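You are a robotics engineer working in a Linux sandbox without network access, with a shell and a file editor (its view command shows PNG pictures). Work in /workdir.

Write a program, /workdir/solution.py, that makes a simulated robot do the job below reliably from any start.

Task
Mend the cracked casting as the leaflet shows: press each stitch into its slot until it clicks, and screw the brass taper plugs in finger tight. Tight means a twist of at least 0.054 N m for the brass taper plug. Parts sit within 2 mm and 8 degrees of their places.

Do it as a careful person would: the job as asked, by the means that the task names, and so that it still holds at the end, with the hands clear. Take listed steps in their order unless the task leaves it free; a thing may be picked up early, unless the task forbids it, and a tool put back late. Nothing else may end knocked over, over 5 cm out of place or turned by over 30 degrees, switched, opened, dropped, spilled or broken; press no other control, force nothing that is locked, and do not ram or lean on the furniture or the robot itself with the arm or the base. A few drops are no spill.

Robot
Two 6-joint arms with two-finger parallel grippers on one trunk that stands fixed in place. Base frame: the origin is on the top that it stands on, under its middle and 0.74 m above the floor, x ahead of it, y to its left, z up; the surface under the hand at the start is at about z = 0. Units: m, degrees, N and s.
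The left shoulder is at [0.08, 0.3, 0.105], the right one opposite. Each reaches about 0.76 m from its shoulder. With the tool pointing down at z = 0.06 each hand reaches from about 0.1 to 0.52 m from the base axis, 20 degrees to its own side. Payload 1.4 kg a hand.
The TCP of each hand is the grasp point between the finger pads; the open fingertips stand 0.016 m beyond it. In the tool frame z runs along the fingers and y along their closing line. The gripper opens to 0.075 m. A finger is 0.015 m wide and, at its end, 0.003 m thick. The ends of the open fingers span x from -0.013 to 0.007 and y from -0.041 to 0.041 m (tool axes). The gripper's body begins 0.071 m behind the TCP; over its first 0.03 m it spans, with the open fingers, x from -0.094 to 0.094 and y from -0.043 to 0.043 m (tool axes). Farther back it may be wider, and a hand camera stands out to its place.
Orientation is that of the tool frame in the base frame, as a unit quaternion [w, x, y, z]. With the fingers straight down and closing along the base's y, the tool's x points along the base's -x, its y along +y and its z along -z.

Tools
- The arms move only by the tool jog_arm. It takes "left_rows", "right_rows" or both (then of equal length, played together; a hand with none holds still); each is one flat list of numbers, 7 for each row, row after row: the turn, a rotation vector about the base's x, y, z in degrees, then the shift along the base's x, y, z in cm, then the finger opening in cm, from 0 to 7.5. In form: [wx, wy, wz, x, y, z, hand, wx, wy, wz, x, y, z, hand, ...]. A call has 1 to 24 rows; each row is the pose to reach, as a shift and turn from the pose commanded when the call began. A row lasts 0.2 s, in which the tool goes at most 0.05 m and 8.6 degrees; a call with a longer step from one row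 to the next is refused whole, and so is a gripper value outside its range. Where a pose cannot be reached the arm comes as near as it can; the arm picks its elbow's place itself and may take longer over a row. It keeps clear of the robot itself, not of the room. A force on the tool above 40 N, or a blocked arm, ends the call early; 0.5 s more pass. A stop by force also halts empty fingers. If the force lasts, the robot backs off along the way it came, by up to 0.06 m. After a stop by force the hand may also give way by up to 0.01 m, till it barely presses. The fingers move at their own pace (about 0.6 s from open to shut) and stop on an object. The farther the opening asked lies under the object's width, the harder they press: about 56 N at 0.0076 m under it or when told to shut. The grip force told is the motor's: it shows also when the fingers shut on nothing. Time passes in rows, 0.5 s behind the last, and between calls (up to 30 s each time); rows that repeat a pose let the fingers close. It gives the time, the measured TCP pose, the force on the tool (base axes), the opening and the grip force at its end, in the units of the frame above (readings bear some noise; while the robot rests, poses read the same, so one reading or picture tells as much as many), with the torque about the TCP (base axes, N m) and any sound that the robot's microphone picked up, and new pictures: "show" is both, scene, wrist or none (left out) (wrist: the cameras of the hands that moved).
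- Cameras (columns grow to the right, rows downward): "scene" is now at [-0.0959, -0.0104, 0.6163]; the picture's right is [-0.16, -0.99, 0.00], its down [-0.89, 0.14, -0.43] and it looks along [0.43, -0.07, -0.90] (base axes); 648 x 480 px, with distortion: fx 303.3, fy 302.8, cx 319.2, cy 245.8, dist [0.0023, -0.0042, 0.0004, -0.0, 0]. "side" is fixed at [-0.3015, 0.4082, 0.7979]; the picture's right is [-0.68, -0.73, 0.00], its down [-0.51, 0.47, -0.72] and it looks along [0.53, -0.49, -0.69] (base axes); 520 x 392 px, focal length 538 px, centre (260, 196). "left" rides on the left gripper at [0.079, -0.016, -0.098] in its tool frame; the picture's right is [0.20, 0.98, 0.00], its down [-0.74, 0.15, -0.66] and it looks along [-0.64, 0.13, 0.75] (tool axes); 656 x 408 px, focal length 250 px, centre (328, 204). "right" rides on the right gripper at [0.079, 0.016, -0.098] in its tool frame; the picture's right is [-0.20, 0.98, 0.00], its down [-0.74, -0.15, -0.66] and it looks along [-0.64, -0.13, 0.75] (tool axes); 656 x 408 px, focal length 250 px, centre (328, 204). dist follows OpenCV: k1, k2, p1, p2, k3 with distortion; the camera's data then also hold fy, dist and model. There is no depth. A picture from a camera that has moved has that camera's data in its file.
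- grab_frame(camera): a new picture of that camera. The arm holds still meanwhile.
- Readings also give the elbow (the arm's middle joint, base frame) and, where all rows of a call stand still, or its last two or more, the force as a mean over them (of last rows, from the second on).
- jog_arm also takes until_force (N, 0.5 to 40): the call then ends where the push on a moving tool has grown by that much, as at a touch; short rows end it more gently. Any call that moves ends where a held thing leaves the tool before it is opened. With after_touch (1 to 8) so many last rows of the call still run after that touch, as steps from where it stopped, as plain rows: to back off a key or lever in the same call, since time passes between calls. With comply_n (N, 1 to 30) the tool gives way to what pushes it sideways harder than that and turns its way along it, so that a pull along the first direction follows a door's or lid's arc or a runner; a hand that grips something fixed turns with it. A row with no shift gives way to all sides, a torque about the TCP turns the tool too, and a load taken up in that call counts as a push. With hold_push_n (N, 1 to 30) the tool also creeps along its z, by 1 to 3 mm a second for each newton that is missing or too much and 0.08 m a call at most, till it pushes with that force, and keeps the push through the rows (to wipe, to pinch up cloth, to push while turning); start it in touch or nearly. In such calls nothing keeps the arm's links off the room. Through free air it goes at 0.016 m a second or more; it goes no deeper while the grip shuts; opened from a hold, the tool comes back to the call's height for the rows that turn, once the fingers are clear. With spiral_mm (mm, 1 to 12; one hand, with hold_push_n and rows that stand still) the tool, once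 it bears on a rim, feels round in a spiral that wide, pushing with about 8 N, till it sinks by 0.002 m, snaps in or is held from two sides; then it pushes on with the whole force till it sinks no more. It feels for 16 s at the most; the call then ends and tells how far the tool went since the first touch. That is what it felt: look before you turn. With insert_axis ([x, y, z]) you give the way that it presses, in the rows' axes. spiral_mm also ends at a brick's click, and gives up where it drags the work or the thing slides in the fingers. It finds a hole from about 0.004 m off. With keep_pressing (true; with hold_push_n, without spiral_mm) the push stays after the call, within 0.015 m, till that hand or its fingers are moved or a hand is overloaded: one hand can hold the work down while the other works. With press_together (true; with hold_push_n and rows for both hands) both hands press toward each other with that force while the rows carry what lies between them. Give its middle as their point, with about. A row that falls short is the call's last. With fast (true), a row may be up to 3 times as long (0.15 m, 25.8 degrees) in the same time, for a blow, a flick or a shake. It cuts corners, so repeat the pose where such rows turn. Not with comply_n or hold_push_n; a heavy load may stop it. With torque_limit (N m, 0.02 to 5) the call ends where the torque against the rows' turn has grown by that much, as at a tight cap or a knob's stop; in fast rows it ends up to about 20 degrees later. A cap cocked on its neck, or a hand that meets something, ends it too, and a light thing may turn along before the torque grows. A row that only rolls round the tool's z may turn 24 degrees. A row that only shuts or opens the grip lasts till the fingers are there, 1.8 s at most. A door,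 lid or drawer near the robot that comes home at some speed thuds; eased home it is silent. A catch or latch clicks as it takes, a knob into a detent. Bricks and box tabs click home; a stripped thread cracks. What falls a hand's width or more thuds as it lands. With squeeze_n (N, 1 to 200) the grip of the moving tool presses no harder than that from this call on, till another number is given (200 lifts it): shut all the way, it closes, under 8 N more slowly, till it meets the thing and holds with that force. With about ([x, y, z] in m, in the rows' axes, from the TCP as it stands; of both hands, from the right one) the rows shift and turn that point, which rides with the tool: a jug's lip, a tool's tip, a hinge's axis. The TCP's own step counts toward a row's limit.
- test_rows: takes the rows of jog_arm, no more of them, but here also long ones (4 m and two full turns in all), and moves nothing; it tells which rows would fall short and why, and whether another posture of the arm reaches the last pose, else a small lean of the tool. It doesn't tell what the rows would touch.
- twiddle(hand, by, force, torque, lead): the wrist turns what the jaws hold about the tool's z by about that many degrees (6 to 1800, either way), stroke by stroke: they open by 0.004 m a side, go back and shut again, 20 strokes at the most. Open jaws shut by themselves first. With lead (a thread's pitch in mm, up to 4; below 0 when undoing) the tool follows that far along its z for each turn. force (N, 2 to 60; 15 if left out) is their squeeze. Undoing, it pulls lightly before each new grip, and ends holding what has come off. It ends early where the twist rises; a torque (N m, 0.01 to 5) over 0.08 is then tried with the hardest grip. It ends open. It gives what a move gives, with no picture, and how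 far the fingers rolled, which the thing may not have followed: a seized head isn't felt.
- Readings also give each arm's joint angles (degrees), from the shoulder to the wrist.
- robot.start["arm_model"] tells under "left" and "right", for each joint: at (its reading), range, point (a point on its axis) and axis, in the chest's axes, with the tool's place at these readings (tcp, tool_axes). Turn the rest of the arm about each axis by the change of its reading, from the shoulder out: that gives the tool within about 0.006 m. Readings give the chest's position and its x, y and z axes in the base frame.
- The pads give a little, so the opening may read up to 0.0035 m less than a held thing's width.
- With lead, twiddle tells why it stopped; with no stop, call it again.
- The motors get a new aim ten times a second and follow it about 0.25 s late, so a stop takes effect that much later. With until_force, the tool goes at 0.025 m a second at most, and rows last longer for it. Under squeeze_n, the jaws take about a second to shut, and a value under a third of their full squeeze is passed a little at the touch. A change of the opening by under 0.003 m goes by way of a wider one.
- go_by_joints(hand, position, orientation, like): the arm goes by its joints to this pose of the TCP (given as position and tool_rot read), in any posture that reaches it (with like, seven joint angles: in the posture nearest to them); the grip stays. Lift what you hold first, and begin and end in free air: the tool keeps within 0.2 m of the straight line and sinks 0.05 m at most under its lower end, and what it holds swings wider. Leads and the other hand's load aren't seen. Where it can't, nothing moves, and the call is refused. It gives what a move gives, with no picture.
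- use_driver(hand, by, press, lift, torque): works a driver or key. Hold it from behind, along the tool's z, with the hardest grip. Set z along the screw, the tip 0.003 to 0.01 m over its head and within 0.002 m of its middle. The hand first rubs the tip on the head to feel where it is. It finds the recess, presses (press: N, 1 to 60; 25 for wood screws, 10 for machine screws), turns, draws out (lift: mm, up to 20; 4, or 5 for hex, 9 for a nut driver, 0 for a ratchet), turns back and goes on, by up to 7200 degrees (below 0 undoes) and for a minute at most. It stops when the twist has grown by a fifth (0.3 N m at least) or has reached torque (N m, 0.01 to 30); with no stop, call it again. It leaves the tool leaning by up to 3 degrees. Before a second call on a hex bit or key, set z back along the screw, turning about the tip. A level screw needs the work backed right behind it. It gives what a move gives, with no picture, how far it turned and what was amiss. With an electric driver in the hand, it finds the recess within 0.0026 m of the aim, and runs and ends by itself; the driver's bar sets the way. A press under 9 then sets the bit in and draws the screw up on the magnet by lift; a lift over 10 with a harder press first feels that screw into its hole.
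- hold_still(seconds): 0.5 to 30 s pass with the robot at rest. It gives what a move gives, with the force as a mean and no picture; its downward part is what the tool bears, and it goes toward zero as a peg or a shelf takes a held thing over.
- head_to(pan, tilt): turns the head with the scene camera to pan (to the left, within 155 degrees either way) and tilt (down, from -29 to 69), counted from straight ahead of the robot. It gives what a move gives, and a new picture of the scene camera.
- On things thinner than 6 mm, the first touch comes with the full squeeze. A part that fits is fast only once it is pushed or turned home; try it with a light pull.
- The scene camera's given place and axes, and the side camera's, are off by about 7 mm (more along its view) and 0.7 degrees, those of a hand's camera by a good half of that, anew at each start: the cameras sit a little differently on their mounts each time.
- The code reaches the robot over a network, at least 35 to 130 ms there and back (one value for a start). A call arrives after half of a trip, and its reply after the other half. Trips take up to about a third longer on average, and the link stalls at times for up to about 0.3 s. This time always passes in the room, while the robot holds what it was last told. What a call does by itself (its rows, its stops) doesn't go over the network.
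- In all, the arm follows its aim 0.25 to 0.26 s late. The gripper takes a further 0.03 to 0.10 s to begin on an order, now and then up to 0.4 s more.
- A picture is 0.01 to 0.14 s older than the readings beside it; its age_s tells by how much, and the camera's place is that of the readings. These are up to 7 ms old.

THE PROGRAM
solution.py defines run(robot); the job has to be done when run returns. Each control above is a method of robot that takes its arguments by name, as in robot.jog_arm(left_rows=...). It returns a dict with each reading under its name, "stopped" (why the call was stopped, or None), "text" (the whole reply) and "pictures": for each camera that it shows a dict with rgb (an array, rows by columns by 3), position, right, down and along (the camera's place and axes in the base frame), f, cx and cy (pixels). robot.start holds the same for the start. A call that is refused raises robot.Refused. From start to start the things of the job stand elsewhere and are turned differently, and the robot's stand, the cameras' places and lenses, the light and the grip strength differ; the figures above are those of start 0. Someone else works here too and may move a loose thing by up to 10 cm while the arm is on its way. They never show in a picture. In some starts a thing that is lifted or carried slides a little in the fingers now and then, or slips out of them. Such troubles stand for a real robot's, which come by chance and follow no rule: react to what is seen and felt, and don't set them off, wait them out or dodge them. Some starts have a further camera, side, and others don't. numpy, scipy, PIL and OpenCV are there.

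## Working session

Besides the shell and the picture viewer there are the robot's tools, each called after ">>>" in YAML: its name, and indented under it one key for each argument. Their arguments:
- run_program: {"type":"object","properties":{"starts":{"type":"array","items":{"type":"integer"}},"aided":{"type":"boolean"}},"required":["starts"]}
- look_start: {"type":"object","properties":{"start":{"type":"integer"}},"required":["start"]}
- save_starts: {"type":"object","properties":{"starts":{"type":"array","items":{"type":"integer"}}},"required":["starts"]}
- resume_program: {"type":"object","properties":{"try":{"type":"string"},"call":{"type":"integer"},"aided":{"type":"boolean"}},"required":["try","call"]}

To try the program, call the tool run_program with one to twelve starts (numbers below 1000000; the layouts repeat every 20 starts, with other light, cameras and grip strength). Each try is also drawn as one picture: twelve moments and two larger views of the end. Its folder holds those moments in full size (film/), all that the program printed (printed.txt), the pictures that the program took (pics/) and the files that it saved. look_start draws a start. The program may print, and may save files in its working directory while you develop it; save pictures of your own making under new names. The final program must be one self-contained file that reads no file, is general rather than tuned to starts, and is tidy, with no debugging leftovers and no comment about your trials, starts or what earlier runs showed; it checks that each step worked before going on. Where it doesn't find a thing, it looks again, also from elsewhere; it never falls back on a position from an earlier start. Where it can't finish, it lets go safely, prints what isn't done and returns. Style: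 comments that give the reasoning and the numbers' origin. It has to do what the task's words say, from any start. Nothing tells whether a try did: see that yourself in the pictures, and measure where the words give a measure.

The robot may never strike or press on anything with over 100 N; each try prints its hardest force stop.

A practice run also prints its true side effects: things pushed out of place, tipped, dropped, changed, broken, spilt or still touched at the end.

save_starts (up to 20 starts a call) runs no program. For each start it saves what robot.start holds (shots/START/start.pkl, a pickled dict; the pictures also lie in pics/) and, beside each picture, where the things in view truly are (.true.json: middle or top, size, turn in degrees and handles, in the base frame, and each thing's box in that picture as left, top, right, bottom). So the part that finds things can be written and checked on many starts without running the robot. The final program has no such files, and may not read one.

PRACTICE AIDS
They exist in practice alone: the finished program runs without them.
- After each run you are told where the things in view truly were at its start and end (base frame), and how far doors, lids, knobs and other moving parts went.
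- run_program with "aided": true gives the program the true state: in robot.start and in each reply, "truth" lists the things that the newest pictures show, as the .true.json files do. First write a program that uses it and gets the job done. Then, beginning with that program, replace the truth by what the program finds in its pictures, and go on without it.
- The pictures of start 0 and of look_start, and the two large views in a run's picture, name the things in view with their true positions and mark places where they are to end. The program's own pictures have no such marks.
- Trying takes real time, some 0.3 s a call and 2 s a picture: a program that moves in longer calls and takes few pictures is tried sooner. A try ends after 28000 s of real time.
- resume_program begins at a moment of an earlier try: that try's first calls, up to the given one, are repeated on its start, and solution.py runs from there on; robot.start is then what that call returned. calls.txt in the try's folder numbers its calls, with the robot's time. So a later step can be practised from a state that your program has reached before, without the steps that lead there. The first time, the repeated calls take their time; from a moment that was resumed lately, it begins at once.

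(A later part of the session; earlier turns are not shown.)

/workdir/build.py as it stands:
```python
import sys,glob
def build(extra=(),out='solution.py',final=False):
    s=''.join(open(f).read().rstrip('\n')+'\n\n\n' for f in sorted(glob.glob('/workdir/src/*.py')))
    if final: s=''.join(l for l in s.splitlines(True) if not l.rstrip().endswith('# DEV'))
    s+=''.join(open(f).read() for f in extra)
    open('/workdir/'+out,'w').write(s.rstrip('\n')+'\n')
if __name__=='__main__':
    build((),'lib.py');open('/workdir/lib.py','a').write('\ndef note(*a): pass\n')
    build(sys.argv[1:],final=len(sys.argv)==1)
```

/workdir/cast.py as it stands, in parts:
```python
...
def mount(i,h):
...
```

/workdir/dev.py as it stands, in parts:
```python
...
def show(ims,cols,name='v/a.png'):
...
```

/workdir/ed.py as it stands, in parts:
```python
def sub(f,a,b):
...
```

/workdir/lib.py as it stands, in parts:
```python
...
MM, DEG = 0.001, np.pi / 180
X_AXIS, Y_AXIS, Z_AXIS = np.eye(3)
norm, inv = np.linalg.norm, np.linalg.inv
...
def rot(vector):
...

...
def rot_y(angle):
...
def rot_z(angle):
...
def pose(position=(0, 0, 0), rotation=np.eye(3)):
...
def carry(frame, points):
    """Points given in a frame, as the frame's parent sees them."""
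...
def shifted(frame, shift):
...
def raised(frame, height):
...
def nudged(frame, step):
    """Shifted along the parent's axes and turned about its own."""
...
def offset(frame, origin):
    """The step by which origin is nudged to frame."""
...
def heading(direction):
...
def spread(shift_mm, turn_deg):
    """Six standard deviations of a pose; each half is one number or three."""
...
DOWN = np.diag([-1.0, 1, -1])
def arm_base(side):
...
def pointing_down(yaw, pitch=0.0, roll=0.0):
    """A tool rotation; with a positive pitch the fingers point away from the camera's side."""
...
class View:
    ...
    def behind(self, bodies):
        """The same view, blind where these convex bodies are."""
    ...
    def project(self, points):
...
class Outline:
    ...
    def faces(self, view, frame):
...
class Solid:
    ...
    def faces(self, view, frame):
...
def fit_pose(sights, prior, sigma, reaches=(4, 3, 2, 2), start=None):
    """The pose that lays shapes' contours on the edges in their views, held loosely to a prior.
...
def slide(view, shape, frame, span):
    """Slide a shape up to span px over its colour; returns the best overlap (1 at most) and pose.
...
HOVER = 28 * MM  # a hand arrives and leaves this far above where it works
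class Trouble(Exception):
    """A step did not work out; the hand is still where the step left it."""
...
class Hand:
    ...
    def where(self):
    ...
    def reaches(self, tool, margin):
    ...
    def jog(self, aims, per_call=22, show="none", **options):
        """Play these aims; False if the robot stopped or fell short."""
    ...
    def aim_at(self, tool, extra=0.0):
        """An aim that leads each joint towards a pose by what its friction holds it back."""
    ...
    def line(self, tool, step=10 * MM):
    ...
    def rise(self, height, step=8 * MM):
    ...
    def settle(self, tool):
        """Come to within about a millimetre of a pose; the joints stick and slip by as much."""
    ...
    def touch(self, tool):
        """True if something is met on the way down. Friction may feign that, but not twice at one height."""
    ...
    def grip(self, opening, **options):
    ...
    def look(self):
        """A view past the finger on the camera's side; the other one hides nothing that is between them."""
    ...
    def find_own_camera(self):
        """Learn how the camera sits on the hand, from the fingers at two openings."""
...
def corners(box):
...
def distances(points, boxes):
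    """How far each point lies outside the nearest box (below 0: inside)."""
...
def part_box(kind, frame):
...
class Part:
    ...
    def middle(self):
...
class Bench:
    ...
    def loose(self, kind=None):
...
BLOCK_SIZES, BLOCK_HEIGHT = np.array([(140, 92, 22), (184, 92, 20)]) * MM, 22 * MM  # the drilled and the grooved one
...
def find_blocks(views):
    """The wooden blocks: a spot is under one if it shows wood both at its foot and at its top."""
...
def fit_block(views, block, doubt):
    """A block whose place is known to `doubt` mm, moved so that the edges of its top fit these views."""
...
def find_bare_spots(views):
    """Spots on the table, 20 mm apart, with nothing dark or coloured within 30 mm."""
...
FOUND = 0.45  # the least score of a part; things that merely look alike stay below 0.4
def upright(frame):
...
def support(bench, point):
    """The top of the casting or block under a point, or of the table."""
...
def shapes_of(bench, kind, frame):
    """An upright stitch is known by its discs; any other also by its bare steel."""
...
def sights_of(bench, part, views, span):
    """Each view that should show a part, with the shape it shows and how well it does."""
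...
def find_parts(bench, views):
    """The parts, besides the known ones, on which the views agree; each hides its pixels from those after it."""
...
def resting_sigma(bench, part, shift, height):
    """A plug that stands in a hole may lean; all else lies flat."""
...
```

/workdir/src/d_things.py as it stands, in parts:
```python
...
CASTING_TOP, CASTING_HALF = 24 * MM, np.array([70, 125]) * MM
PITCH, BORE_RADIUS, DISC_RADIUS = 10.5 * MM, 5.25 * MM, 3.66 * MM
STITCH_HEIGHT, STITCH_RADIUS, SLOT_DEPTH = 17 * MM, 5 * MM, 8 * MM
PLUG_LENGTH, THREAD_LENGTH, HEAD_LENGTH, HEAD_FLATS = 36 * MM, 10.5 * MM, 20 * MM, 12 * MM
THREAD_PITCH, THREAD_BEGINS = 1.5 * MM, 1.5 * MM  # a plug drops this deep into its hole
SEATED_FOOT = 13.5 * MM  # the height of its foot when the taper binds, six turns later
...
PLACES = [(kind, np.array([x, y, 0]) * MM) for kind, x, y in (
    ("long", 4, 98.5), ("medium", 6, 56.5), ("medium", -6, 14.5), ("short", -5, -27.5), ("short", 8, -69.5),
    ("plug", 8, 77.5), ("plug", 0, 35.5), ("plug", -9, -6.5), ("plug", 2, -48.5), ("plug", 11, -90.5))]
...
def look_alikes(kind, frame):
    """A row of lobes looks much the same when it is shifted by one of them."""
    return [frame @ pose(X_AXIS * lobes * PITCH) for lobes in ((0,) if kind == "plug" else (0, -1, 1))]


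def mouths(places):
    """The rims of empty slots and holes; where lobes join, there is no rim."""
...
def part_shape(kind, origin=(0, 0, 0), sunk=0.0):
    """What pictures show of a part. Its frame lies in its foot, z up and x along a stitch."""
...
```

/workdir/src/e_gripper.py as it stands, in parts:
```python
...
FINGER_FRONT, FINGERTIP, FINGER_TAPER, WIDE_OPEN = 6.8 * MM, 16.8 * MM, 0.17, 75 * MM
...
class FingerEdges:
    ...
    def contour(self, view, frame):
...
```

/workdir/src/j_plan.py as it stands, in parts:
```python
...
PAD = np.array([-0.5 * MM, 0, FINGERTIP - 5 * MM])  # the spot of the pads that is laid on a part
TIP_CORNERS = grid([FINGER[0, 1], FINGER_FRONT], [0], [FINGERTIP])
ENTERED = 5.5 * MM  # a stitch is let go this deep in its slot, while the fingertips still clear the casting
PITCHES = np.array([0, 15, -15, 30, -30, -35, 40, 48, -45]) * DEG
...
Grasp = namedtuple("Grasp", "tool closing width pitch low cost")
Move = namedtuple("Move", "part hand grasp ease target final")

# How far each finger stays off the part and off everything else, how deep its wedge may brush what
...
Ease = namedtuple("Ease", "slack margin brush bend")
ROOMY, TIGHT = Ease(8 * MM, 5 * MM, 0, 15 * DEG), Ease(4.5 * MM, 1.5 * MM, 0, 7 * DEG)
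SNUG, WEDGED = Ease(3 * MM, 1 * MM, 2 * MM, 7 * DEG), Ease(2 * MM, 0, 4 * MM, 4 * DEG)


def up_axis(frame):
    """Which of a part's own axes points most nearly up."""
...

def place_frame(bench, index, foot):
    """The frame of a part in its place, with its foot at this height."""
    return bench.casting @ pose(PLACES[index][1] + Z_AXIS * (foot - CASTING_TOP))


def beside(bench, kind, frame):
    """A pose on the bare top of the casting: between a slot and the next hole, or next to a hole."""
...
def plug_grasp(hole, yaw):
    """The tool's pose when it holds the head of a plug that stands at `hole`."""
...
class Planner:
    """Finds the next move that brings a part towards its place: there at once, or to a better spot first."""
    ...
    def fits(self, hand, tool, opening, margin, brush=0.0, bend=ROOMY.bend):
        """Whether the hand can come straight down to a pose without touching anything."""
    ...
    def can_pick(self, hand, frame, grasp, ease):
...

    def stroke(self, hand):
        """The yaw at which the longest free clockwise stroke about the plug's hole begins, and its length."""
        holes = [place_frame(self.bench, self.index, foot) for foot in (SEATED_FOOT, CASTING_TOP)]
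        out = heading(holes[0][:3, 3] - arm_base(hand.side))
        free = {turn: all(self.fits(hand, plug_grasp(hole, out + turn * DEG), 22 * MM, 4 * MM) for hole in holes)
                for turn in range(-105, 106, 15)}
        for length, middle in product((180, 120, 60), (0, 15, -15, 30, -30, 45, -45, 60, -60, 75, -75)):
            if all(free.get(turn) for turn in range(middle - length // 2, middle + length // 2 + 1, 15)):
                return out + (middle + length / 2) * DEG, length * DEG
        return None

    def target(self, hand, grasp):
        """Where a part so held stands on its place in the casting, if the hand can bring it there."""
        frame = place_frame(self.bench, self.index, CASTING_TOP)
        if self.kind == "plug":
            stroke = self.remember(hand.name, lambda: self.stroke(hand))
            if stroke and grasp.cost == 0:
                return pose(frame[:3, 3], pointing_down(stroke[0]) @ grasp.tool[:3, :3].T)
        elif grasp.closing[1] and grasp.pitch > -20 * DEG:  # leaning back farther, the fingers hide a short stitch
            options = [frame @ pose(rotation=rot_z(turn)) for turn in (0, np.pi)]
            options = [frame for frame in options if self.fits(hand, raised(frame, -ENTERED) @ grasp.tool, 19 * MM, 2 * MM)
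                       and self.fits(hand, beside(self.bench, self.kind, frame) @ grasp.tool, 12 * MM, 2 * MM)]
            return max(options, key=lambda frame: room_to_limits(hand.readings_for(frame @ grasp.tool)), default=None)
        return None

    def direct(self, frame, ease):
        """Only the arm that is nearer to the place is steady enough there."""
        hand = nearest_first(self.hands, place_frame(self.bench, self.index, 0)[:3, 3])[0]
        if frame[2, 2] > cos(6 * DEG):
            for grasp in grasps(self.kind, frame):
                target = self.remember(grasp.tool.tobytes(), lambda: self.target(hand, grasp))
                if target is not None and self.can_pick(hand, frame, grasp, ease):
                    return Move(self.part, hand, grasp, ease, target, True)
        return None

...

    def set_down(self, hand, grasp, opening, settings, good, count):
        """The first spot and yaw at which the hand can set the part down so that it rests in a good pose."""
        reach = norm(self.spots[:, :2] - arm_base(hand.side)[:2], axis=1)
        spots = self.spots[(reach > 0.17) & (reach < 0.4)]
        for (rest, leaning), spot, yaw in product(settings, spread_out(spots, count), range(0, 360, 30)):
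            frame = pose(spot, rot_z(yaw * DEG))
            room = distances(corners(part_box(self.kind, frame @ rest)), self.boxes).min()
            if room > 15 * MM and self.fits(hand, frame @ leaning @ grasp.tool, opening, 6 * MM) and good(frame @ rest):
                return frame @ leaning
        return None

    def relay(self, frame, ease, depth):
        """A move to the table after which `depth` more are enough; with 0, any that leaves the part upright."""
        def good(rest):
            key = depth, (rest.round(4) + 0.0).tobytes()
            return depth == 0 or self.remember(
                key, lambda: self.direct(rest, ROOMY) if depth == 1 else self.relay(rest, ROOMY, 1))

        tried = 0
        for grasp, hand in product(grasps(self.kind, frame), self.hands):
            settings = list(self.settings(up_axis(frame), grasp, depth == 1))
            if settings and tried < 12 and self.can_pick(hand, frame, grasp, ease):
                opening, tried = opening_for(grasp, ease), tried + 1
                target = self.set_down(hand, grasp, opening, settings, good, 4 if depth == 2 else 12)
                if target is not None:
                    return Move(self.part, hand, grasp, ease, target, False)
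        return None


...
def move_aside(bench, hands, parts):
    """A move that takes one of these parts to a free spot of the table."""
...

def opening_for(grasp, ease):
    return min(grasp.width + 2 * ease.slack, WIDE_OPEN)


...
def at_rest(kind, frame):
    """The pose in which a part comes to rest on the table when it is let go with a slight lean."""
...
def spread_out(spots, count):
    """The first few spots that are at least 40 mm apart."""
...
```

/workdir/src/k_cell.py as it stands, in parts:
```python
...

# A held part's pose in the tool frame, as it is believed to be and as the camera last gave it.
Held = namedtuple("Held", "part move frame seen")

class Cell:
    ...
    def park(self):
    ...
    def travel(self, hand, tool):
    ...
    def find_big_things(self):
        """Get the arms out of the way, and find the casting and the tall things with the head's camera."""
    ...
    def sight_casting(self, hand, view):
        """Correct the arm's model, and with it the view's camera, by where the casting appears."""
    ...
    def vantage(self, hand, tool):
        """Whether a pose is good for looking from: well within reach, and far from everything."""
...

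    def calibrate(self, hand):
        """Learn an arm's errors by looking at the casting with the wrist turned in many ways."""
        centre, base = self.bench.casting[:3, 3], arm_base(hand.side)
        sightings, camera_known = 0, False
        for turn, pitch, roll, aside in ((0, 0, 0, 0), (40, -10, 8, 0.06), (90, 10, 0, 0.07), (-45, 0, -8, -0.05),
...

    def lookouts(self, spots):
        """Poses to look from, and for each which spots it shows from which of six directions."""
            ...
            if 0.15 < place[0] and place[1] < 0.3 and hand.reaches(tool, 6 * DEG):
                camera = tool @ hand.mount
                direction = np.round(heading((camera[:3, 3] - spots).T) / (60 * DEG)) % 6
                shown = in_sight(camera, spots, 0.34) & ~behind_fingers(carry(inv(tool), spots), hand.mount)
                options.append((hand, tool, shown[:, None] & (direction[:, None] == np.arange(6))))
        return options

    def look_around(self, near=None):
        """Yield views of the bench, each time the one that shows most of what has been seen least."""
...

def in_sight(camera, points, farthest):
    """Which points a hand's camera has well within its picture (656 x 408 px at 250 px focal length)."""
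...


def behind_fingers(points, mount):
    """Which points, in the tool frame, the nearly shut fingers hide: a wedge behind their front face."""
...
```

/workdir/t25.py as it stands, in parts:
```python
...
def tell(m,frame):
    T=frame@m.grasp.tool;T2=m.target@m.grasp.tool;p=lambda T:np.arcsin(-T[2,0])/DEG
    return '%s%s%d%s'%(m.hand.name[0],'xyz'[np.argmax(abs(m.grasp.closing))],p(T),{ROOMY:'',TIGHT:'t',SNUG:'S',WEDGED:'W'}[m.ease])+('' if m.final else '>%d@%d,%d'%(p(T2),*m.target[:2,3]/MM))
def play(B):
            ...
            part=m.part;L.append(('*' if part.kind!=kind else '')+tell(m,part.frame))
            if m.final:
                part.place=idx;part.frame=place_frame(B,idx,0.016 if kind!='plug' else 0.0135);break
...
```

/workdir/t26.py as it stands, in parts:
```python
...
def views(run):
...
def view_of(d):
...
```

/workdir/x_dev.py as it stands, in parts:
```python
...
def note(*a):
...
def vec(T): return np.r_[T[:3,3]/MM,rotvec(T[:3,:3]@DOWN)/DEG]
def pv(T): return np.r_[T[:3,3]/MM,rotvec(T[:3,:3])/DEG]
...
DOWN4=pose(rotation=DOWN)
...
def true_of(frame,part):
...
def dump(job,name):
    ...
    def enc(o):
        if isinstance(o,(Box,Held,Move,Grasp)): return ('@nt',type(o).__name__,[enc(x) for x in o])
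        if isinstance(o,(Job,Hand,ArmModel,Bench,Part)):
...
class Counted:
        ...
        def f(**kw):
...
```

```bash
cd /workdir && grep -E "casting|survey" runs/025_start1/notes.txt | head -20; cat runs/025_start1/printed.txt; for s in 0 5 6 7 9 11 15; do grep "casting left" runs/025_start$s/notes.txt | head -7 | awk '{printf "%s/%s ", $4,$5}'; echo; done; cat > t40.py <<'E'
from off import *
from t26 import views,view_of
P=[d for d in views('025_start1') if d['side']==1];print(len(P),[vec(d['tool']) for d in P])
show([cv2.resize(view_of(d)[1],None,fx=0.7,fy=0.7) for d in P[2:]],3)
E
python3 t40.py
```

```text
   24 casting right 227 227 [-15.    9.3   0.6   1.9  -1.7  -0.7]
   28 casting right 157 156 [ 1.6  0.1 -0.6  0.3  0.   0.2]
   34 casting right 157 157 [ 0.5 -0.6 -0.4 -0.3  0.1 -0.4]
   39 casting right 104 104 [-0.6 -2.5  0.8  0.1 -0.   0.2]
   44 casting right 228 228 [ 0.1 -1.2  0.4  0.1 -0.2  0.2]
   49 casting right 228 228 [-0.3  1.8 -0.8 -0.  -0.2 -0.2]
   68 casting left 22 64 [0. 0. 0. 0. 0. 0.]
   72 casting left 26 144 [0. 0. 0. 0. 0. 0.]
   77 casting left 62 161 [0. 0. 0. 0. 0. 0.]
   82 casting left 11 32 [0. 0. 0. 0. 0. 0.]
Stopped: the left hand's camera did not find the casting.
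Not done: long (place 1), medium (place 2), medium (place 3), short (place 4), short (place 5), plug (place 6), plug (place 7), plug (place 8), plug (place 9), plug (place 10)
60/63 228/228 125/125 182/182 0/0 134/134 0/0 
44/119 228/228 216/216 0/0 142/142 0/0 186/186 
10/110 192/198 228/228 0/0 0/5 57/57 14/18 
65/67 190/192 226/228 17/17 188/188 0/0 
3/88 156/159 66/70 0/0 0/0 94/94 
36/38 72/75 227/228 111/111 198/198 0/0 20/22 
37/105 228/228 228/228 179/180 0/0 21/20 0/0 
6 [array([198.1   , -40.7   , 105.8   ,  -0.4861,  -0.    , -67.5705]), array([198.6   , -40.7   , 105.3   ,  -0.3644,   0.    , -67.4117]), array([197.9   , -39.4   , 104.2   ,  -0.2429,   0.1215, -67.4118]), array([ 133.1   ,   -4.    ,  104.5   ,   -4.7356,    8.1181, -112.0298]), array([ 287.1   , -126.3   ,  106.7   ,   -6.9781,  -16.4938,  -86.9095]), array([113.2   ,  45.9   , 103.4   ,   0.9458,  15.9605, -46.9356])]
```

View /workdir/v/a.png

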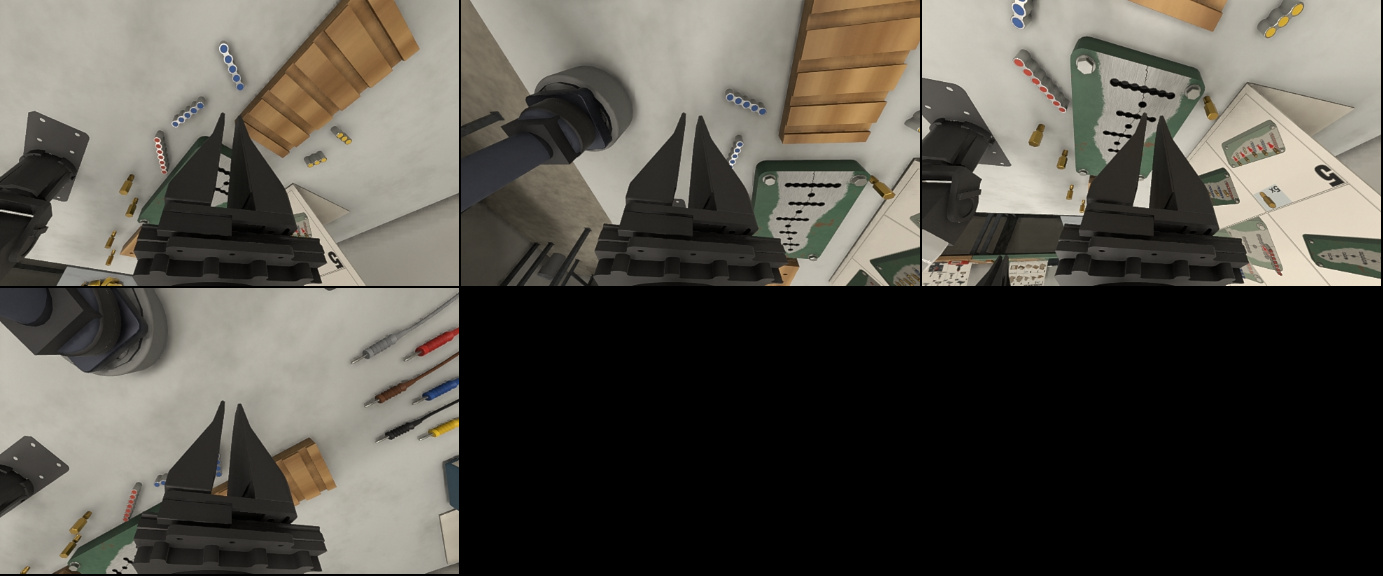

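```bash
cd /workdir && python3 - <<'E'
from ed import sub
# ---------------- planner
sub('j_plan.py','''    def stroke(self, hand):
        """The yaw at which the longest free clockwise stroke about the plug's hole begins, and its length."""
''','''    def stroke(self, hand):
        """The longest free stroke about the plug's hole, or None."""
''')
sub('j_plan.py','''                return out + (middle + length / 2) * DEG, length * DEG
''','''                first, last = out + (middle + length / 2) * DEG, out + (middle - length / 2) * DEG
                across = heading(self.bench.casting[:3, 0]) + heading(hand.mount[:3, 3])
                return Stroke(first, last, np.clip(across, last, first))
''')
sub('j_plan.py','''pointing_down(stroke[0]) @''','''pointing_down(stroke.facing) @''')
sub('j_plan.py','''Move = namedtuple("Move", "part hand grasp ease target final")
''','''Move = namedtuple("Move", "part hand grasp ease target way")

# The hand's yaws at both ends of a clockwise stroke, and the one at which its camera looks across
# the crack, so that it sees a plug against bare casting.
Stroke = namedtuple("Stroke", "first last facing")
''')
sub('j_plan.py','''ease, target, True)''','''ease, target, "insert")''')
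sub('j_plan.py','''ease, target, False)''','''ease, target, "set down")''')
sub('j_plan.py','''settings, good, 4 if depth == 2 else 12)''','''settings, good)''')
sub('j_plan.py','''def set_down(self, hand, grasp, opening, settings, good, count):''','''def set_down(self, hand, grasp, opening, settings, good):''')
sub('j_plan.py','''spread_out(spots, count), range''','''spread_out(spots, 12), range''')
sub('j_plan.py','''        return None


def next_move''','''        return None

    def drag(self):
        """A part that lies too close to something to be grasped is drawn clear with the shut fingertips."""
        frame, box = self.part.frame, self.part.box()
        shifts = [rot_z(turn * DEG)[:, 0] * DRAG for turn in range(0, 360, 15)]
        shift = max(shifts, key=lambda shift: distances(corners(box) + shift, self.boxes).min())
        top = np.r_[carry(frame, Z_AXIS * 24 * MM)[:2] if self.kind == "plug" else box.frame[:2, 3], corners(box)[:, 2].max()]
        for pitch, hand, turn in product(PITCHES, self.hands, (90, -90, 0, 180)):
            rotation = pointing_down(heading(shift) + turn * DEG, pitch)
            grasp = Grasp(inv(frame) @ pose(top - lowest_tip(rotation), rotation), None, 0, pitch, False, 0)
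            if all(self.can_pick(hand, shifted(frame, shift * share), grasp, SHUT) for share in (0, 1)):
                return Move(self.part, hand, grasp, SHUT, shifted(frame, shift), "drag")
        return None


def next_move''')
sub('j_plan.py','''Ease(2 * MM, 0, 4 * MM, 4 * DEG)
''','''Ease(2 * MM, 0, 4 * MM, 4 * DEG)
SHUT, DRAG = Ease(0, 1 * MM, 2 * MM, 7 * DEG), 14 * MM
''')
sub('j_plan.py','''def place_frame(bench''','''def lowest_tip(rotation):
    """From the TCP to the middle of what the shut fingers of a tool so turned touch first."""
    tips = TIP_CORNERS @ rotation.T
    return tips[tips[:, 2] < tips[:, 2].min() + 1 * MM].mean(0)


def place_frame(bench''')
sub('j_plan.py','''def opening_for(''','''def drag_free(bench, hands, parts):
    return next(filter(None, (Planner(bench, hands, part, None).drag() for part in parts)), None)


def opening_for(''')

# ---------------- cell
sub('k_cell.py','''# A held part's pose in the tool frame, as it is believed to be and as the camera last gave it.
Held = namedtuple("Held", "part move frame seen")''','''# A held part's pose in the tool frame; it is `sure` once the part has been seen standing on the casting.
Held = namedtuple("Held", "part move frame sure")''')
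s=open('src/k_cell.py').read()
a=s.index('    def calibrate(self, hand):');b=s.index('    def lookouts(')
s=s[:a]+'''    def facing_casting(self, hand, turn, pitch, roll, aside):
        """A pose with the wrist so turned that shows most of the casting; a hand leans towards a far one."""
        centre, base = self.bench.casting[:3, 3] * [1, 1, 0], arm_base(hand.side) * [1, 1, 0]
        out, rims = heading(centre - base), carry(self.bench.casting, mouths(PLACES).points)
        across = rot_z(out)[:, 1]
        for lean, share in product(np.arange(0, 46, 15) * DEG, np.arange(0, 0.7, 0.05)):
            tool = pose(centre + (base - centre) * share + across * aside + Z_AXIS * 0.105,
                        rot(-across * lean) @ pointing_down(out + turn * DEG, pitch * DEG, roll * DEG))
            if shown_by(hand, tool, rims, 0.36).mean() > 0.6 and self.vantage(hand, tool):
                return tool
        return None

    def calibrate(self, hand):
        """Learn an arm's errors by looking at the casting with the wrist turned in many ways."""
        sightings, camera_known = 0, False
        for way in ((0, 0, 0, 0), (40, -10, 8, 0.06), (90, 10, 0, 0.07), (-45, 0, -8, -0.05),
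                    (-100, 15, 0, -0.04), (-20, 15, 6, 0.05), (20, -15, -6, -0.05)):
            tool = self.facing_casting(hand, *way)
            if tool is not None:
                self.travel(hand, tool)
                camera_known = camera_known or hand.find_own_camera()
                hand.grip(10 * MM)
                sightings += camera_known and self.sight_casting(hand, hand.look())
        return sightings >= 2

'''+s[b:]
open('src/k_cell.py','w').write(s)
sub('k_cell.py','''                camera = tool @ hand.mount
                direction = np.round(heading((camera[:3, 3] - spots).T) / (60 * DEG)) % 6
                shown = in_sight(camera, spots, 0.34) & ~behind_fingers(carry(inv(tool), spots), hand.mount)
                options.append((hand, tool, shown[:, None] & (direction[:, None] == np.arange(6))))
''','''                direction = np.round(heading((carry(tool, hand.mount[:3, 3]) - spots).T) / (60 * DEG)) % 6
                options.append((hand, tool, shown_by(hand, tool, spots, 0.34)[:, None] & (direction[:, None] == np.arange(6))))
''')
s=open('src/k_cell.py').read()
a=s.index('def in_sight(camera')
s=s[:a]+'''def shown_by(hand, tool, points, farthest):
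    """Which points are well within a hand's picture (656 x 408 px, focal length 250 px) and not hidden.

    The nearly shut fingers hide a wedge behind their front face, and their rail all that is wider.
    """
    local, points, eye = carry(inv(tool @ hand.mount), points), carry(inv(tool), points), hand.mount[:3, 3]
    front = eye + (points - eye) * (eye[0] - FINGER_FRONT) / np.maximum(eye[0] - points[:, :1], 1e-6)
    back = FINGERTIP - front[:, 2]
    hidden = (back > -3 * MM) & (np.abs(front[:, 1]) < np.where(back > 75 * MM, 68 * MM, 12 * MM + 0.3 * back))
    return (np.abs(local[:, :2]) < local[:, 2:] * [1.15, 0.72]).all(1) & (norm(local, axis=1) < farthest) & ~hidden
'''
open('src/k_cell.py','w').write(s)
E
cat > src/l_job.py <<'E'
# ---------------------------------------------------------------- the job

TWIST = 0.15  # N m: well above the 0.054 asked for, and below the 0.28 at which the pads roll over the hex
FINGER_TIGHT = 25  # N of squeeze
PULL = 18  # N: a part that does not come out of the casting with this is stuck


class Job(Cell):

    # ---- finding parts

    def survey(self, near=None):
        """Look around until the whole kit is accounted for; the first time, map the bench as well."""
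        bench, views = self.bench, []
        known = bench.parts
        for view in self.look_around(near):
            views.append(view)
            if len(views) >= (12 if near is None else 4) and len(views) % 4 == 0:
                if near is None:
                    bench.blocks, bench.bare = find_blocks(views), find_bare_spots(views)
                bench.parts = [part for part in known if part.place is not None or not gone(bench, part, views)]
                bench.parts += find_parts(bench, views)
                note("survey", len(views), [(p.kind, round(p.score, 2)) for p in bench.loose()])  # DEV
                if len(bench.parts) == len(PLACES) or len(views) >= 32:
                    return

    def look_at(self, hand, part):
        """A view that is blind to whatever could be taken for this part: brass and yellow look alike."""
        view = hand.look()
        self.sight_casting(hand, view)
        kinds = ("plug", "short") if part.kind == "plug" else (part.kind,)
        return view.behind([corners(other.box()) for other in self.bench.parts
                            if other is not part and other.kind in kinds])

    def refind(self, hand, part):
        """From just above a part, find exactly where it lies; False if not where or how it was thought to."""
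        bench, view, frames = self.bench, self.look_at(hand, part), look_alikes(part.kind, part.frame)
        if part.kind == "plug" and not upright(part.frame):
            box = part.box().frame
            frames = [part.frame, pose(box[:3, 3], rot_z(np.pi) @ box[:3, :3]) @ pose(-Z_AXIS * PLUG_LENGTH / 2)]
        shapes, found = shapes_of(bench, part.kind, part.frame), []
        for frame in frames:
            start = max((slide(view, shape, frame, 12) for shape in shapes), key=lambda found: found[0])[1]
            fit = fit_pose([(view, shape) for shape in shapes], frame, resting_sigma(bench, part, 8, 1.5), start=start)
            score = max(slide(view, shape, fit.frame, 1)[0] for shape in shapes)
            found.append((score + 0.02 * (frame is frames[0]), fit.frame))
        score, frame = max(found, key=lambda found: found[0])
        note("refind", part.kind, ["%.2f" % f[0] for f in found], offset(frame, part.frame) / spread(1, 1), true_of(frame, part))  # DEV
        if score < FOUND:
            bench.missed.append(copy.copy(part))
            raise Trouble(f"the {part.kind} part is not where it was")
        same = (np.abs(offset(frame, part.frame)) < spread(7, (12, 12, 25))).all()
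        part.frame = frame
        # A block beside the part is taken from the same picture, so that the gap between them is right.
        bench.blocks = [fit_block([view], block, 2) if distances(corners(part.box()), [block]).min() < 20 * MM else block
                        for block in bench.blocks]
        return same

    def watch(self, hand, standing=False):
        """Look at the casting and at the held part, and return the part's pose.

        One picture tells well whether the part has slid in the fingers, but leaves its distance
        vague by a millimetre or two. That is made good while it is `standing` on the casting.
        """
        held, view = hand.held, self.look_at(hand, hand.held.part)
        if hand.gap < 4 * MM:
            raise Trouble("the part has slipped out")
        shape, frame, seen = part_shape(held.part.kind), hand.where() @ held.frame, find_in_fingers(hand, view)
        if seen is not None:
            points = shape.contour(view, frame)[0]
            moved = norm(view.project(carry(hand.where() @ seen, points)) - view.project(carry(frame, points)), axis=1)
            note("   moved px", moved.mean(), offset(DOWN4 @ seen, DOWN4 @ held.frame) / spread(1, 1))  # DEV
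            if moved.mean() > 1.5:
                held, frame = held._replace(frame=seen, sure=False), hand.where() @ seen
        if standing:
            ray = part_box(held.part.kind, frame).frame[:3, 3] - view.camera[:3, 3]
            frame = shifted(frame, ray * (CASTING_TOP - frame[2, 3]) / ray[2])
            sigma = spread((3, 3, 0.1), 0.5 + 0.5 * held.move.grasp.closing ** 2 + Z_AXIS * free_yaw(held.part.kind))
            fit = fit_pose([(view, shape)], frame, sigma, (3, 2, 2), slide(view, shape, frame, 8)[1])
            frame = fit.frame if fit.matched > 0.4 * fit.in_sight else frame
            note("   standing", fit.matched, fit.in_sight, offset(frame, hand.where() @ held.frame) / spread(1, 1))  # DEV
            held = held._replace(frame=inv(hand.where()) @ frame, sure=True)
        hand.held = held
        note("watch", pv(DOWN4 @ held.frame), held.sure, true_of(frame, held.part))  # DEV
        return frame

    # ---- taking and setting down

    def approach(self, move):
        """Go to just above a part and look at it; the tool's pose on it, or None if the move no longer fits."""
        part, hand, grasp, ease = move.part, move.hand, move.grasp, move.ease
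        self.travel(hand, raised(part.frame @ grasp.tool, HOVER))
        hand.grip(opening_for(grasp, ease))
        barely = ease._replace(margin=min(ease.margin, 2 * MM) - 1 * MM, bend=0)
        if not (self.refind(hand, part) and Planner(self.bench, self.hands, part, None).can_pick(hand, part.frame, grasp, barely)):
            return None
        tool = part.frame @ grasp.tool
        self.bench.failed.append((hand.name, tool))  # until it has worked
        hand.settle(raised(tool, HOVER - 8 * MM))
        return tool

    def pick(self, move):
        """Grasp a part and lift it; False if it has to be planned for anew."""
        part, hand, grasp, tool = move.part, move.hand, move.grasp, self.approach(move)
        if tool is None:
            return False
        if hand.touch(raised(tool, -6 * MM * grasp.low)):
            if not grasp.low or hand.goal[2, 3] > tool[2, 3] + 4 * MM:
                return self.withdraw(move, "the fingers met something on the way down")
            tool = raised(hand.goal, 1.2 * MM)
            part.frame = tool @ inv(grasp.tool)
        hand.settle(tool)
        hand.grip(0, squeeze_n=200)
        note("gripped", hand.gap / MM, true_of(part.frame, part))  # DEV
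        if not grasp.width - 4.5 * MM < hand.gap < grasp.width + 3 * MM:
            return self.withdraw(move, "the fingers did not close on the part")
        # The fingers centre the part and turn it square to them, but leave it where it is along their width.
        frame = inv(grasp.tool)
        frame[[0, 2], 3] = (inv(hand.where()) @ part.frame)[[0, 2], 3]
        hand.held = Held(part, move, frame, False)
        lifted = shifted(hand.goal, part.frame[:3, :3] @ up_axis(part.frame) * HOVER)
        if support(self.bench, part.middle()) <= BLOCK_HEIGHT:
            hand.line(lifted, 6 * MM)
        elif hand.push(lifted, PULL):
            return self.withdraw(move, "the part is stuck in the casting")
        self.bench.failed.pop()
        return True

    def withdraw(self, move, why):
        print(f"At a {move.part.kind} part, {why}; trying another way.")
        note("WITHDRAW", why, offset(move.hand.where(), move.part.frame @ move.grasp.tool) / spread(1, 1))  # DEV
        self.release(move.hand, opening_for(move.grasp, move.ease))
        move.hand.rise(HOVER)
        return False

    def drag(self, move):
        """Set the shut fingertips on a part and draw it along the table; where it went is seen later."""
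        part, hand, tool = move.part, move.hand, self.approach(move)
        if tool is not None:
            if hand.touch(raised(tool, -5 * MM)):
                shift = move.target[:3, 3] - part.frame[:3, 3]
                hand.line(shifted(hand.goal, shift * [1, 1, 0]), 2 * MM)
                part.frame = shifted(part.frame, shift * [0.7, 0.7, 0])
            hand.rise(HOVER)

    def put_down(self, hand, target):
        held = hand.held
        self.travel(hand, raised(target @ inv(held.frame), HOVER))
        self.watch(hand)
        tool = target @ inv(hand.held.frame)
        hand.settle(raised(tool, 14 * MM))
        if not hand.touch(raised(tool, -12 * MM)) or hand.goal[2, 3] > tool[2, 3] + 10 * MM:
            raise Trouble("the table was not where it should be")
        held.part.frame = at_rest(held.part.kind, hand.where() @ hand.held.frame)
        note("put down", offset(hand.where(), tool) / spread(1, 1), true_of(held.part.frame, held.part))  # DEV
        self.release(hand, opening_for(held.move.grasp, ROOMY))
        hand.rise(HOVER)

    def release(self, hand, opening):
        hand.held = None
        hand.grip(opening)

    # ---- putting a part into its place

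    def land(self, hand, frame, depth):
        """Lower the held part from 9 mm above a pose until it touches, or until it is so deep below it."""
        tool = frame @ inv(hand.held.frame)
        hand.settle(raised(tool, 9 * MM))
        return hand.touch(raised(tool, -depth))

    def insert(self, hand, target):
        """Enter the held part, after a trial landing beside its place.

        A slot or hole takes it only within about 1 mm. The arm is off by more than that, but by
        much the same each time: so each landing is aimed to make up for the misses before it.
        """
        kind, level = hand.held.part.kind, np.array([1, 1, 0, 0, 0, hand.held.part.kind != "plug"])
        self.travel(hand, raised(beside(self.bench, kind, target) @ inv(hand.held.frame), HOVER))
        tool = target @ hand.held.move.grasp.tool
        self.watch(hand)
        for count in range(14):
            if not hand.held.sure:  # at first, and whenever the part has slid in the fingers
                trial = beside(self.bench, kind, facing(kind, target, tool @ hand.held.frame))
                if not self.land(hand, trial, 12 * MM):
                    raise Trouble("the casting was not where it should be")
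                lead = offset(trial, self.watch(hand, standing=True)) * level
                target = facing(kind, target, tool @ hand.held.frame)
                hand.rise(6 * MM)
            # After three misses the pictures may be off too, so spiral outwards, to 2 mm at the last.
            wanted = shifted(target, rot_z(2.4 * count)[:, 0] * 0.6 * MM * np.sqrt(max(count - 2, 0)))
            tips = carry(target @ inv(hand.held.frame), TIP_CORNERS)[:, 2].min() - CASTING_TOP
            self.land(hand, nudged(wanted, lead), min(ENTERED + 1 * MM, tips - 1 * MM))
            frame = self.watch(hand)
            depth = max(CASTING_TOP - frame[2, 3], 0)
            note("LANDED", count, "lead", lead / spread(1, 1), "at", offset(frame, target) / spread(1, 1), "tips", tips / MM)  # DEV
            entered = depth > (THREAD_BEGINS / 2 if kind == "plug" else 2.5 * MM)
            if entered and norm((frame - target)[:2, 3]) < 2.5 * MM:
                return
            lead += 0.7 * offset(wanted, frame) * level
            hand.rise(depth + 6 * MM)
        raise Trouble("the part does not go in")

    def press(self, hand, index, heard):
        """Let go of a stitch that has entered, and press on its middle until it clicks."""
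        part, rotation = hand.held.part, hand.goal[:3, :3]
        self.release(hand, 19 * MM)
        part.frame, part.place = place_frame(self.bench, index, CASTING_TOP - SLOT_DEPTH), index
        tool = pose(carry(part.frame, Z_AXIS * STITCH_HEIGHT) - lowest_tip(rotation), rotation)
        hand.rise(18 * MM)
        hand.grip(0)
        self.sight_casting(hand, hand.look())
        for force in (14, 24, 34):
            hand.settle(raised(tool, 6 * MM))
            hand.push(raised(tool, -15 * MM), force)
            note("pressed", force, offset(hand.where(), tool) / spread(1, 1))  # DEV
            if any("snap" in sound or "click" in sound for sound in hand.sounds[heard:]):
                hand.rise(HOVER)
                return
        raise Trouble("the stitch did not click")

    def twist(self, hand, hole, angle):
        """Turn the hand clockwise about the hole, sinking with the thread; returns how far it got.

        Until the thread has caught, the hand also aims 1.5 mm lower, which presses with about 4 N.
        """
        start, push = hand.goal, 1.5 * MM * (hole[2, 3] > CASTING_TOP - THREAD_BEGINS - THREAD_PITCH and angle > 0)
        tools = [raised(hole @ pose(rotation=rot_z(-turn)) @ inv(hole) @ start, -push - THREAD_PITCH * turn / (2 * np.pi))
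                 for turn in np.linspace(0, angle, int(abs(angle) / (6.5 * DEG)) + 2)[1:]]
        hand.goal = tools[-1]
        if hand.jog([hand.aim_at(tool) for tool in tools], per_call=24, torque_limit=TWIST):
            return angle
        if "torque" not in str(hand.reply["stopped"]):
            raise Trouble("the hand was held up")
        return angle - max((heading(hand.goal[:3, 0]) - heading(tools[-1][:3, 0]) + np.pi / 2) % (2 * np.pi) - np.pi / 2, 0.1 * DEG)

    def swing(self, hand, plug, start, end):
        """Turn the open hand about a plug's head from one yaw to another."""
        tools = [plug_grasp(plug.frame, yaw) for yaw in np.linspace(start, end, int(abs(end - start) / (20 * DEG)) + 2)]
        hand.goal = tools[-1]
        if not hand.jog([hand.aim_at(tool) for tool in tools], fast=True):
            raise Trouble("the hand was held up")

    def plug_foot(self, hand, plug):
        """The height of the foot of a plug that stands in its hole between the open fingers, if it is seen."""
        view, hole = self.look_at(hand, plug), raised(plug.frame, -plug.frame[2, 3])
        frames = [hole @ pose(Z_AXIS * z * MM, rot_z(yaw * DEG)) for z in range(12, 25) for yaw in (0, 20, 40)]
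        scores = [slide(view, shapes_of(self.bench, "plug", frame)[0], frame, 0)[0] for frame in frames]
        frame = frames[np.argmax(scores)]
        fit = fit_pose([(view, shapes_of(self.bench, "plug", frame)[0])], frame, spread((0.3, 0.3, 2), (0.3, 0.3, 15)))
        note("foot", "%.2f" % max(scores), frame[2, 3] / MM, fit.frame[2, 3] / MM, fit.matched, fit.in_sight, true_of(fit.frame, plug))  # DEV
        return fit.frame[2, 3] if max(scores) > FOUND else None

    def screw(self, hand, index):
        """Screw a plug that has entered home; it is tight when the twist has twice stopped a stroke at full depth."""
        plug, foot, binds = hand.held.part, CASTING_TOP - THREAD_BEGINS, 0
        first, last, facing = Planner(self.bench, self.hands, plug, index).stroke(hand)
        yaw = facing - self.twist(hand, place_frame(self.bench, index, foot), facing - first)
        for stroke in range(round(11 * 2 * np.pi / (first - last))):
            turned = self.twist(hand, place_frame(self.bench, index, foot), yaw - last)
            stopped, yaw, foot = turned < yaw - last, yaw - turned, foot - THREAD_PITCH * turned / (2 * np.pi)
            self.release(hand, 22 * MM)
            plug.frame, plug.place, at = place_frame(self.bench, index, foot), index, yaw
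            note("stroke", stroke, turned / DEG, foot / MM, hand.reply[hand.name + "_moment"])  # DEV
            if stopped or stroke % 4 == 0:
                self.swing(hand, plug, yaw, facing)
                foot, at = self.plug_foot(hand, plug) or foot, facing
            foot = max(foot, SEATED_FOOT - 1 * MM)
            plug.frame, down = place_frame(self.bench, index, foot), foot < SEATED_FOOT + 2 * MM
            binds += stopped and down
            if binds == 2:
                hand.rise(HOVER)
                return
            # Going back by whole sixths of a turn keeps the pads on the flats of the hex. Against
            # a tight plug they have twisted past the flats, by about 8 degrees.
            yaw += 8 * DEG * (stopped or binds > 0)
            yaw += 60 * DEG * np.floor((first - yaw + 1 * DEG) / (60 * DEG))
            self.swing(hand, plug, at, yaw)
            hand.settle(hand.goal)
            hand.grip(0, squeeze_n=FINGER_TIGHT)
            if hand.gap < 8 * MM:
                raise Trouble("the plug does not stand in its hole")
        raise Trouble("the plug does not come tight")

    # ---- the whole

    def choose(self, index):
        """What lies on the casting goes first, then a part for this place, else what frees such a part."""
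        bench, wanted = self.bench, self.bench.loose(PLACES[index][0])
        in_the_way = [part for part in bench.loose() if support(bench, part.middle()) > BLOCK_HEIGHT]
        neighbours = [part for part in bench.loose() if any(
            other is not part and distances(corners(part.box()), [other.box()]).min() < 35 * MM for other in wanted)]
        return (move_aside(bench, self.hands, in_the_way) or next_move(bench, self.hands, index)
                or move_aside(bench, self.hands, neighbours + wanted) or drag_free(bench, self.hands, wanted))

    def fill(self, index):
        kind = PLACES[index][0]
        for _ in range(20):
            move = self.choose(index)
            if move is None:
                if not self.bench.loose(kind) or not self.bench.failed:
                    raise Trouble(f"no {kind} part was found that a hand can take")
                self.bench.failed.clear()
                continue
            note("MOVE", index, move.part.kind, move.hand.name, move.way, move.ease.slack / MM, vec(move.part.frame @ move.grasp.tool), vec(move.target @ move.grasp.tool))  # DEV
            try:
                if move.way == "drag":
                    self.drag(move)
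                elif move.way == "set down" and self.pick(move):
                    self.put_down(move.hand, move.target)
                elif move.way == "insert" and self.pick(move):
                    heard = len(move.hand.sounds)
                    self.insert(move.hand, move.target)
                    return self.screw(move.hand, index) if kind == "plug" else self.press(move.hand, index, heard)
            except Trouble as trouble:
                print(f"Place {index + 1}: {trouble}; trying again.")
                note("TROUBLE", trouble)  # DEV
                self.let_go()
                self.bench.parts.remove(move.part)
                self.survey(near=move.hand.where()[:3, 3] * [1, 1, 0])
        raise Trouble("twenty moves were not enough")

    def let_go(self):
        """Get the working hand free and empty: what it holds goes back to where it came from."""
        hand = self.working
        if hand is None:
            return
        hand.goal = hand.where()
        height = next((height for height in (HOVER, HOVER / 2) if hand.reaches(raised(hand.goal, height), 0)), 0)
        if hand.held is None or hand.gap < 4 * MM or hand.push(raised(hand.goal, height), PULL):
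            self.release(hand, min(max(hand.gap + 8 * MM, 19 * MM), WIDE_OPEN))
            hand.rise(height)
        else:
            self.put_down(hand, hand.held.part.frame)


def free_yaw(kind):
    """By how many degrees a part may be turned about its own z between the pads."""
    return 12 if kind == "plug" else 1


def facing(kind, target, frame):
    """The target, but for a plug with the yaw of this frame: a round hole takes it any way round."""
    return pose(target[:3, 3], rot_z(heading(frame[:3, 0]))) if kind == "plug" else target


def find_in_fingers(hand, view):
    """The held part's pose in the tool frame, or None if the camera can't make it out.

    Between flat pads it can only slide, and turn about the closing line.
    """
    kind, closing, flip = hand.held.part.kind, hand.held.move.grasp.closing, pose(rotation=DOWN)
    view, shape, last = copy.copy(view), part_shape(kind), flip @ hand.held.frame
    view.camera = flip @ hand.mount
    if not shape.faces(view, last):
        return None
    pad, sigma = flip @ pose(PAD), spread((6, 1, 6), 1 + 8 * closing ** 2 + Z_AXIS * free_yaw(kind))
    for turns, span in (([0], 8), (range(-30, 31, 6), 24)):
        frames = [pad @ pose(rotation=rot_y(turn * DEG)) @ inv(pad) @ frame
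                  for frame in look_alikes(kind, last) for turn in turns]
        tries = [(*slide(view, shape, frame, span), frame) for frame in frames]
        _, start, frame = max(tries, key=lambda found: found[0] - 0.2 * norm(offset(found[1], last) / spread(60, 200)))
        fit = fit_pose([(view, shape)], frame, sigma, (4, 3, 2, 2), start)
        note("   in fingers", "%.2f" % _, fit.matched, fit.in_sight)  # DEV
        if fit.matched > max(0.55 * fit.in_sight, 9):
            return flip @ fit.frame
    return None


def gone(bench, part, views):
    """Whether views that should show a part do not."""
    sights = sights_of(bench, part, views, 8)
    return len(sights) >= 2 and max(score for score, _, _ in sights) < FOUND


def run(robot):
    job, done = Job(robot), 0
    try:
        job.find_big_things()
        job.hands = [hand for hand in job.hands if job.calibrate(hand)]
        if not job.hands:
            raise Trouble("neither hand's camera found the casting")
        job.survey()
        while done < len(PLACES):
            job.fill(done)
            done += 1
    except (Trouble, robot.Refused) as trouble:
        print(f"Stopped: {trouble}.")
    try:
        if done < len(PLACES):
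            job.let_go()
        job.park()
    except (Trouble, robot.Refused) as trouble:
        print(f"The hand could not be taken clear: {trouble}.")
    left = [f"{kind} (place {k + 1})" for k, (kind, _) in enumerate(PLACES) if k >= done]
    print("Not done: " + ", ".join(left) if left else "All five stitches clicked home, and all five plugs are tight.")
E
python3 - <<'E'
from ed import sub
sub('d_things.py','''    """A row of lobes looks much the same when it is shifted by one of them."""
    return [frame @ pose(X_AXIS * lobes * PITCH) for lobes in ((0,) if kind == "plug" else (0, -1, 1))]''','''    """A row of lobes looks much the same when it is shifted by one of them, and a hex when it is turned."""
    if kind == "plug":
        return [frame] + [frame @ pose(rotation=rot_z(30 * DEG))] * int(frame[2, 2] > 0.9)
    return [frame @ pose(X_AXIS * lobes * PITCH) for lobes in (0, -1, 1)]''')
sub('x_dev.py','(Box,Held,Move,Grasp)','(Box,Held,Move,Grasp,Ease)')
E
python3 build.py x_dev.py
sed -i "s/{ROOMY:'',TIGHT:'t',SNUG:'S',WEDGED:'W'}\[m.ease\])+('' if m.final/{ROOMY:'',TIGHT:'t',SNUG:'S',WEDGED:'W',SHUT:'DRAG'}[m.ease])+('' if m.way=='insert'/; s/if m.final:/if m.way=='insert':/; s/'xyz'\[np.argmax(abs(m.grasp.closing))\]/'-' if m.way=='drag' else 'xyz'[np.argmax(abs(m.grasp.closing))]/" t25.py; python3 t25.py 018_start10 019_start20 025_start0 019_start22 019_start34
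```

```text
018_start10 10 l:ry0 | m:ry15 | m:lz0>0@374,142 lx48>-32@350,31 ry0 | s:ry0 | s:ry0 | p:ry0 | p:ry0t | p:ry-29>-29@150,-509 ry0 | p:rx29>29@299,-534 rx-35>55@290,-549 ry0 | p:rx-13S>-14@168,-509 rx-35>55@150,-509 ry0 | 
019_start20 10 l:ry0 | m:ry0 | m:ry30S | s:ly0>0@330,10 ry0 | s:ly0>0@330,10 ry0 | p:ry0 | p:ry0 | p:ry0 | p:ly30>29@330,10 ry0 | p:l-29DRAG>29@143,-242 lx29t>29@341,34 lx-35>55@350,50 ry0 | 
025_start0 10 l:ry0 | m:ry0 | m:ry0W | s:ly0>0@330,10 ry0 | s:ly0>0@330,10 ry0 | p:ry0 | p:ry0 | p:ry0 | p:ly-30>-29@330,10 ry0 | p:l-30DRAG>30@139,-235 lx30t>29@341,34 lx-35>55@350,50 ry0 | 
019_start22 10 l:ry0 | m:ry14 | m:ly0>0@390,90 ry14 | s:ry14 | s:ly0>0@410,110 ry29 | p:ry0 | p:ry0 | p:ry0 | p:ry0 | p:rx13>14@359,-314 rx-35>55@350,-329 ry0 | 
019_start34 10 l:*ry-6>0@210,-209 ry0 | m:ry0 | m:ly0>0@390,190 ry39 | s:ry0 | s:ry0 | p:ry0 | p:ry0 | p:rx0 | p:ry0t | p:rx48t>-42@210,-449 ry0 | 
```

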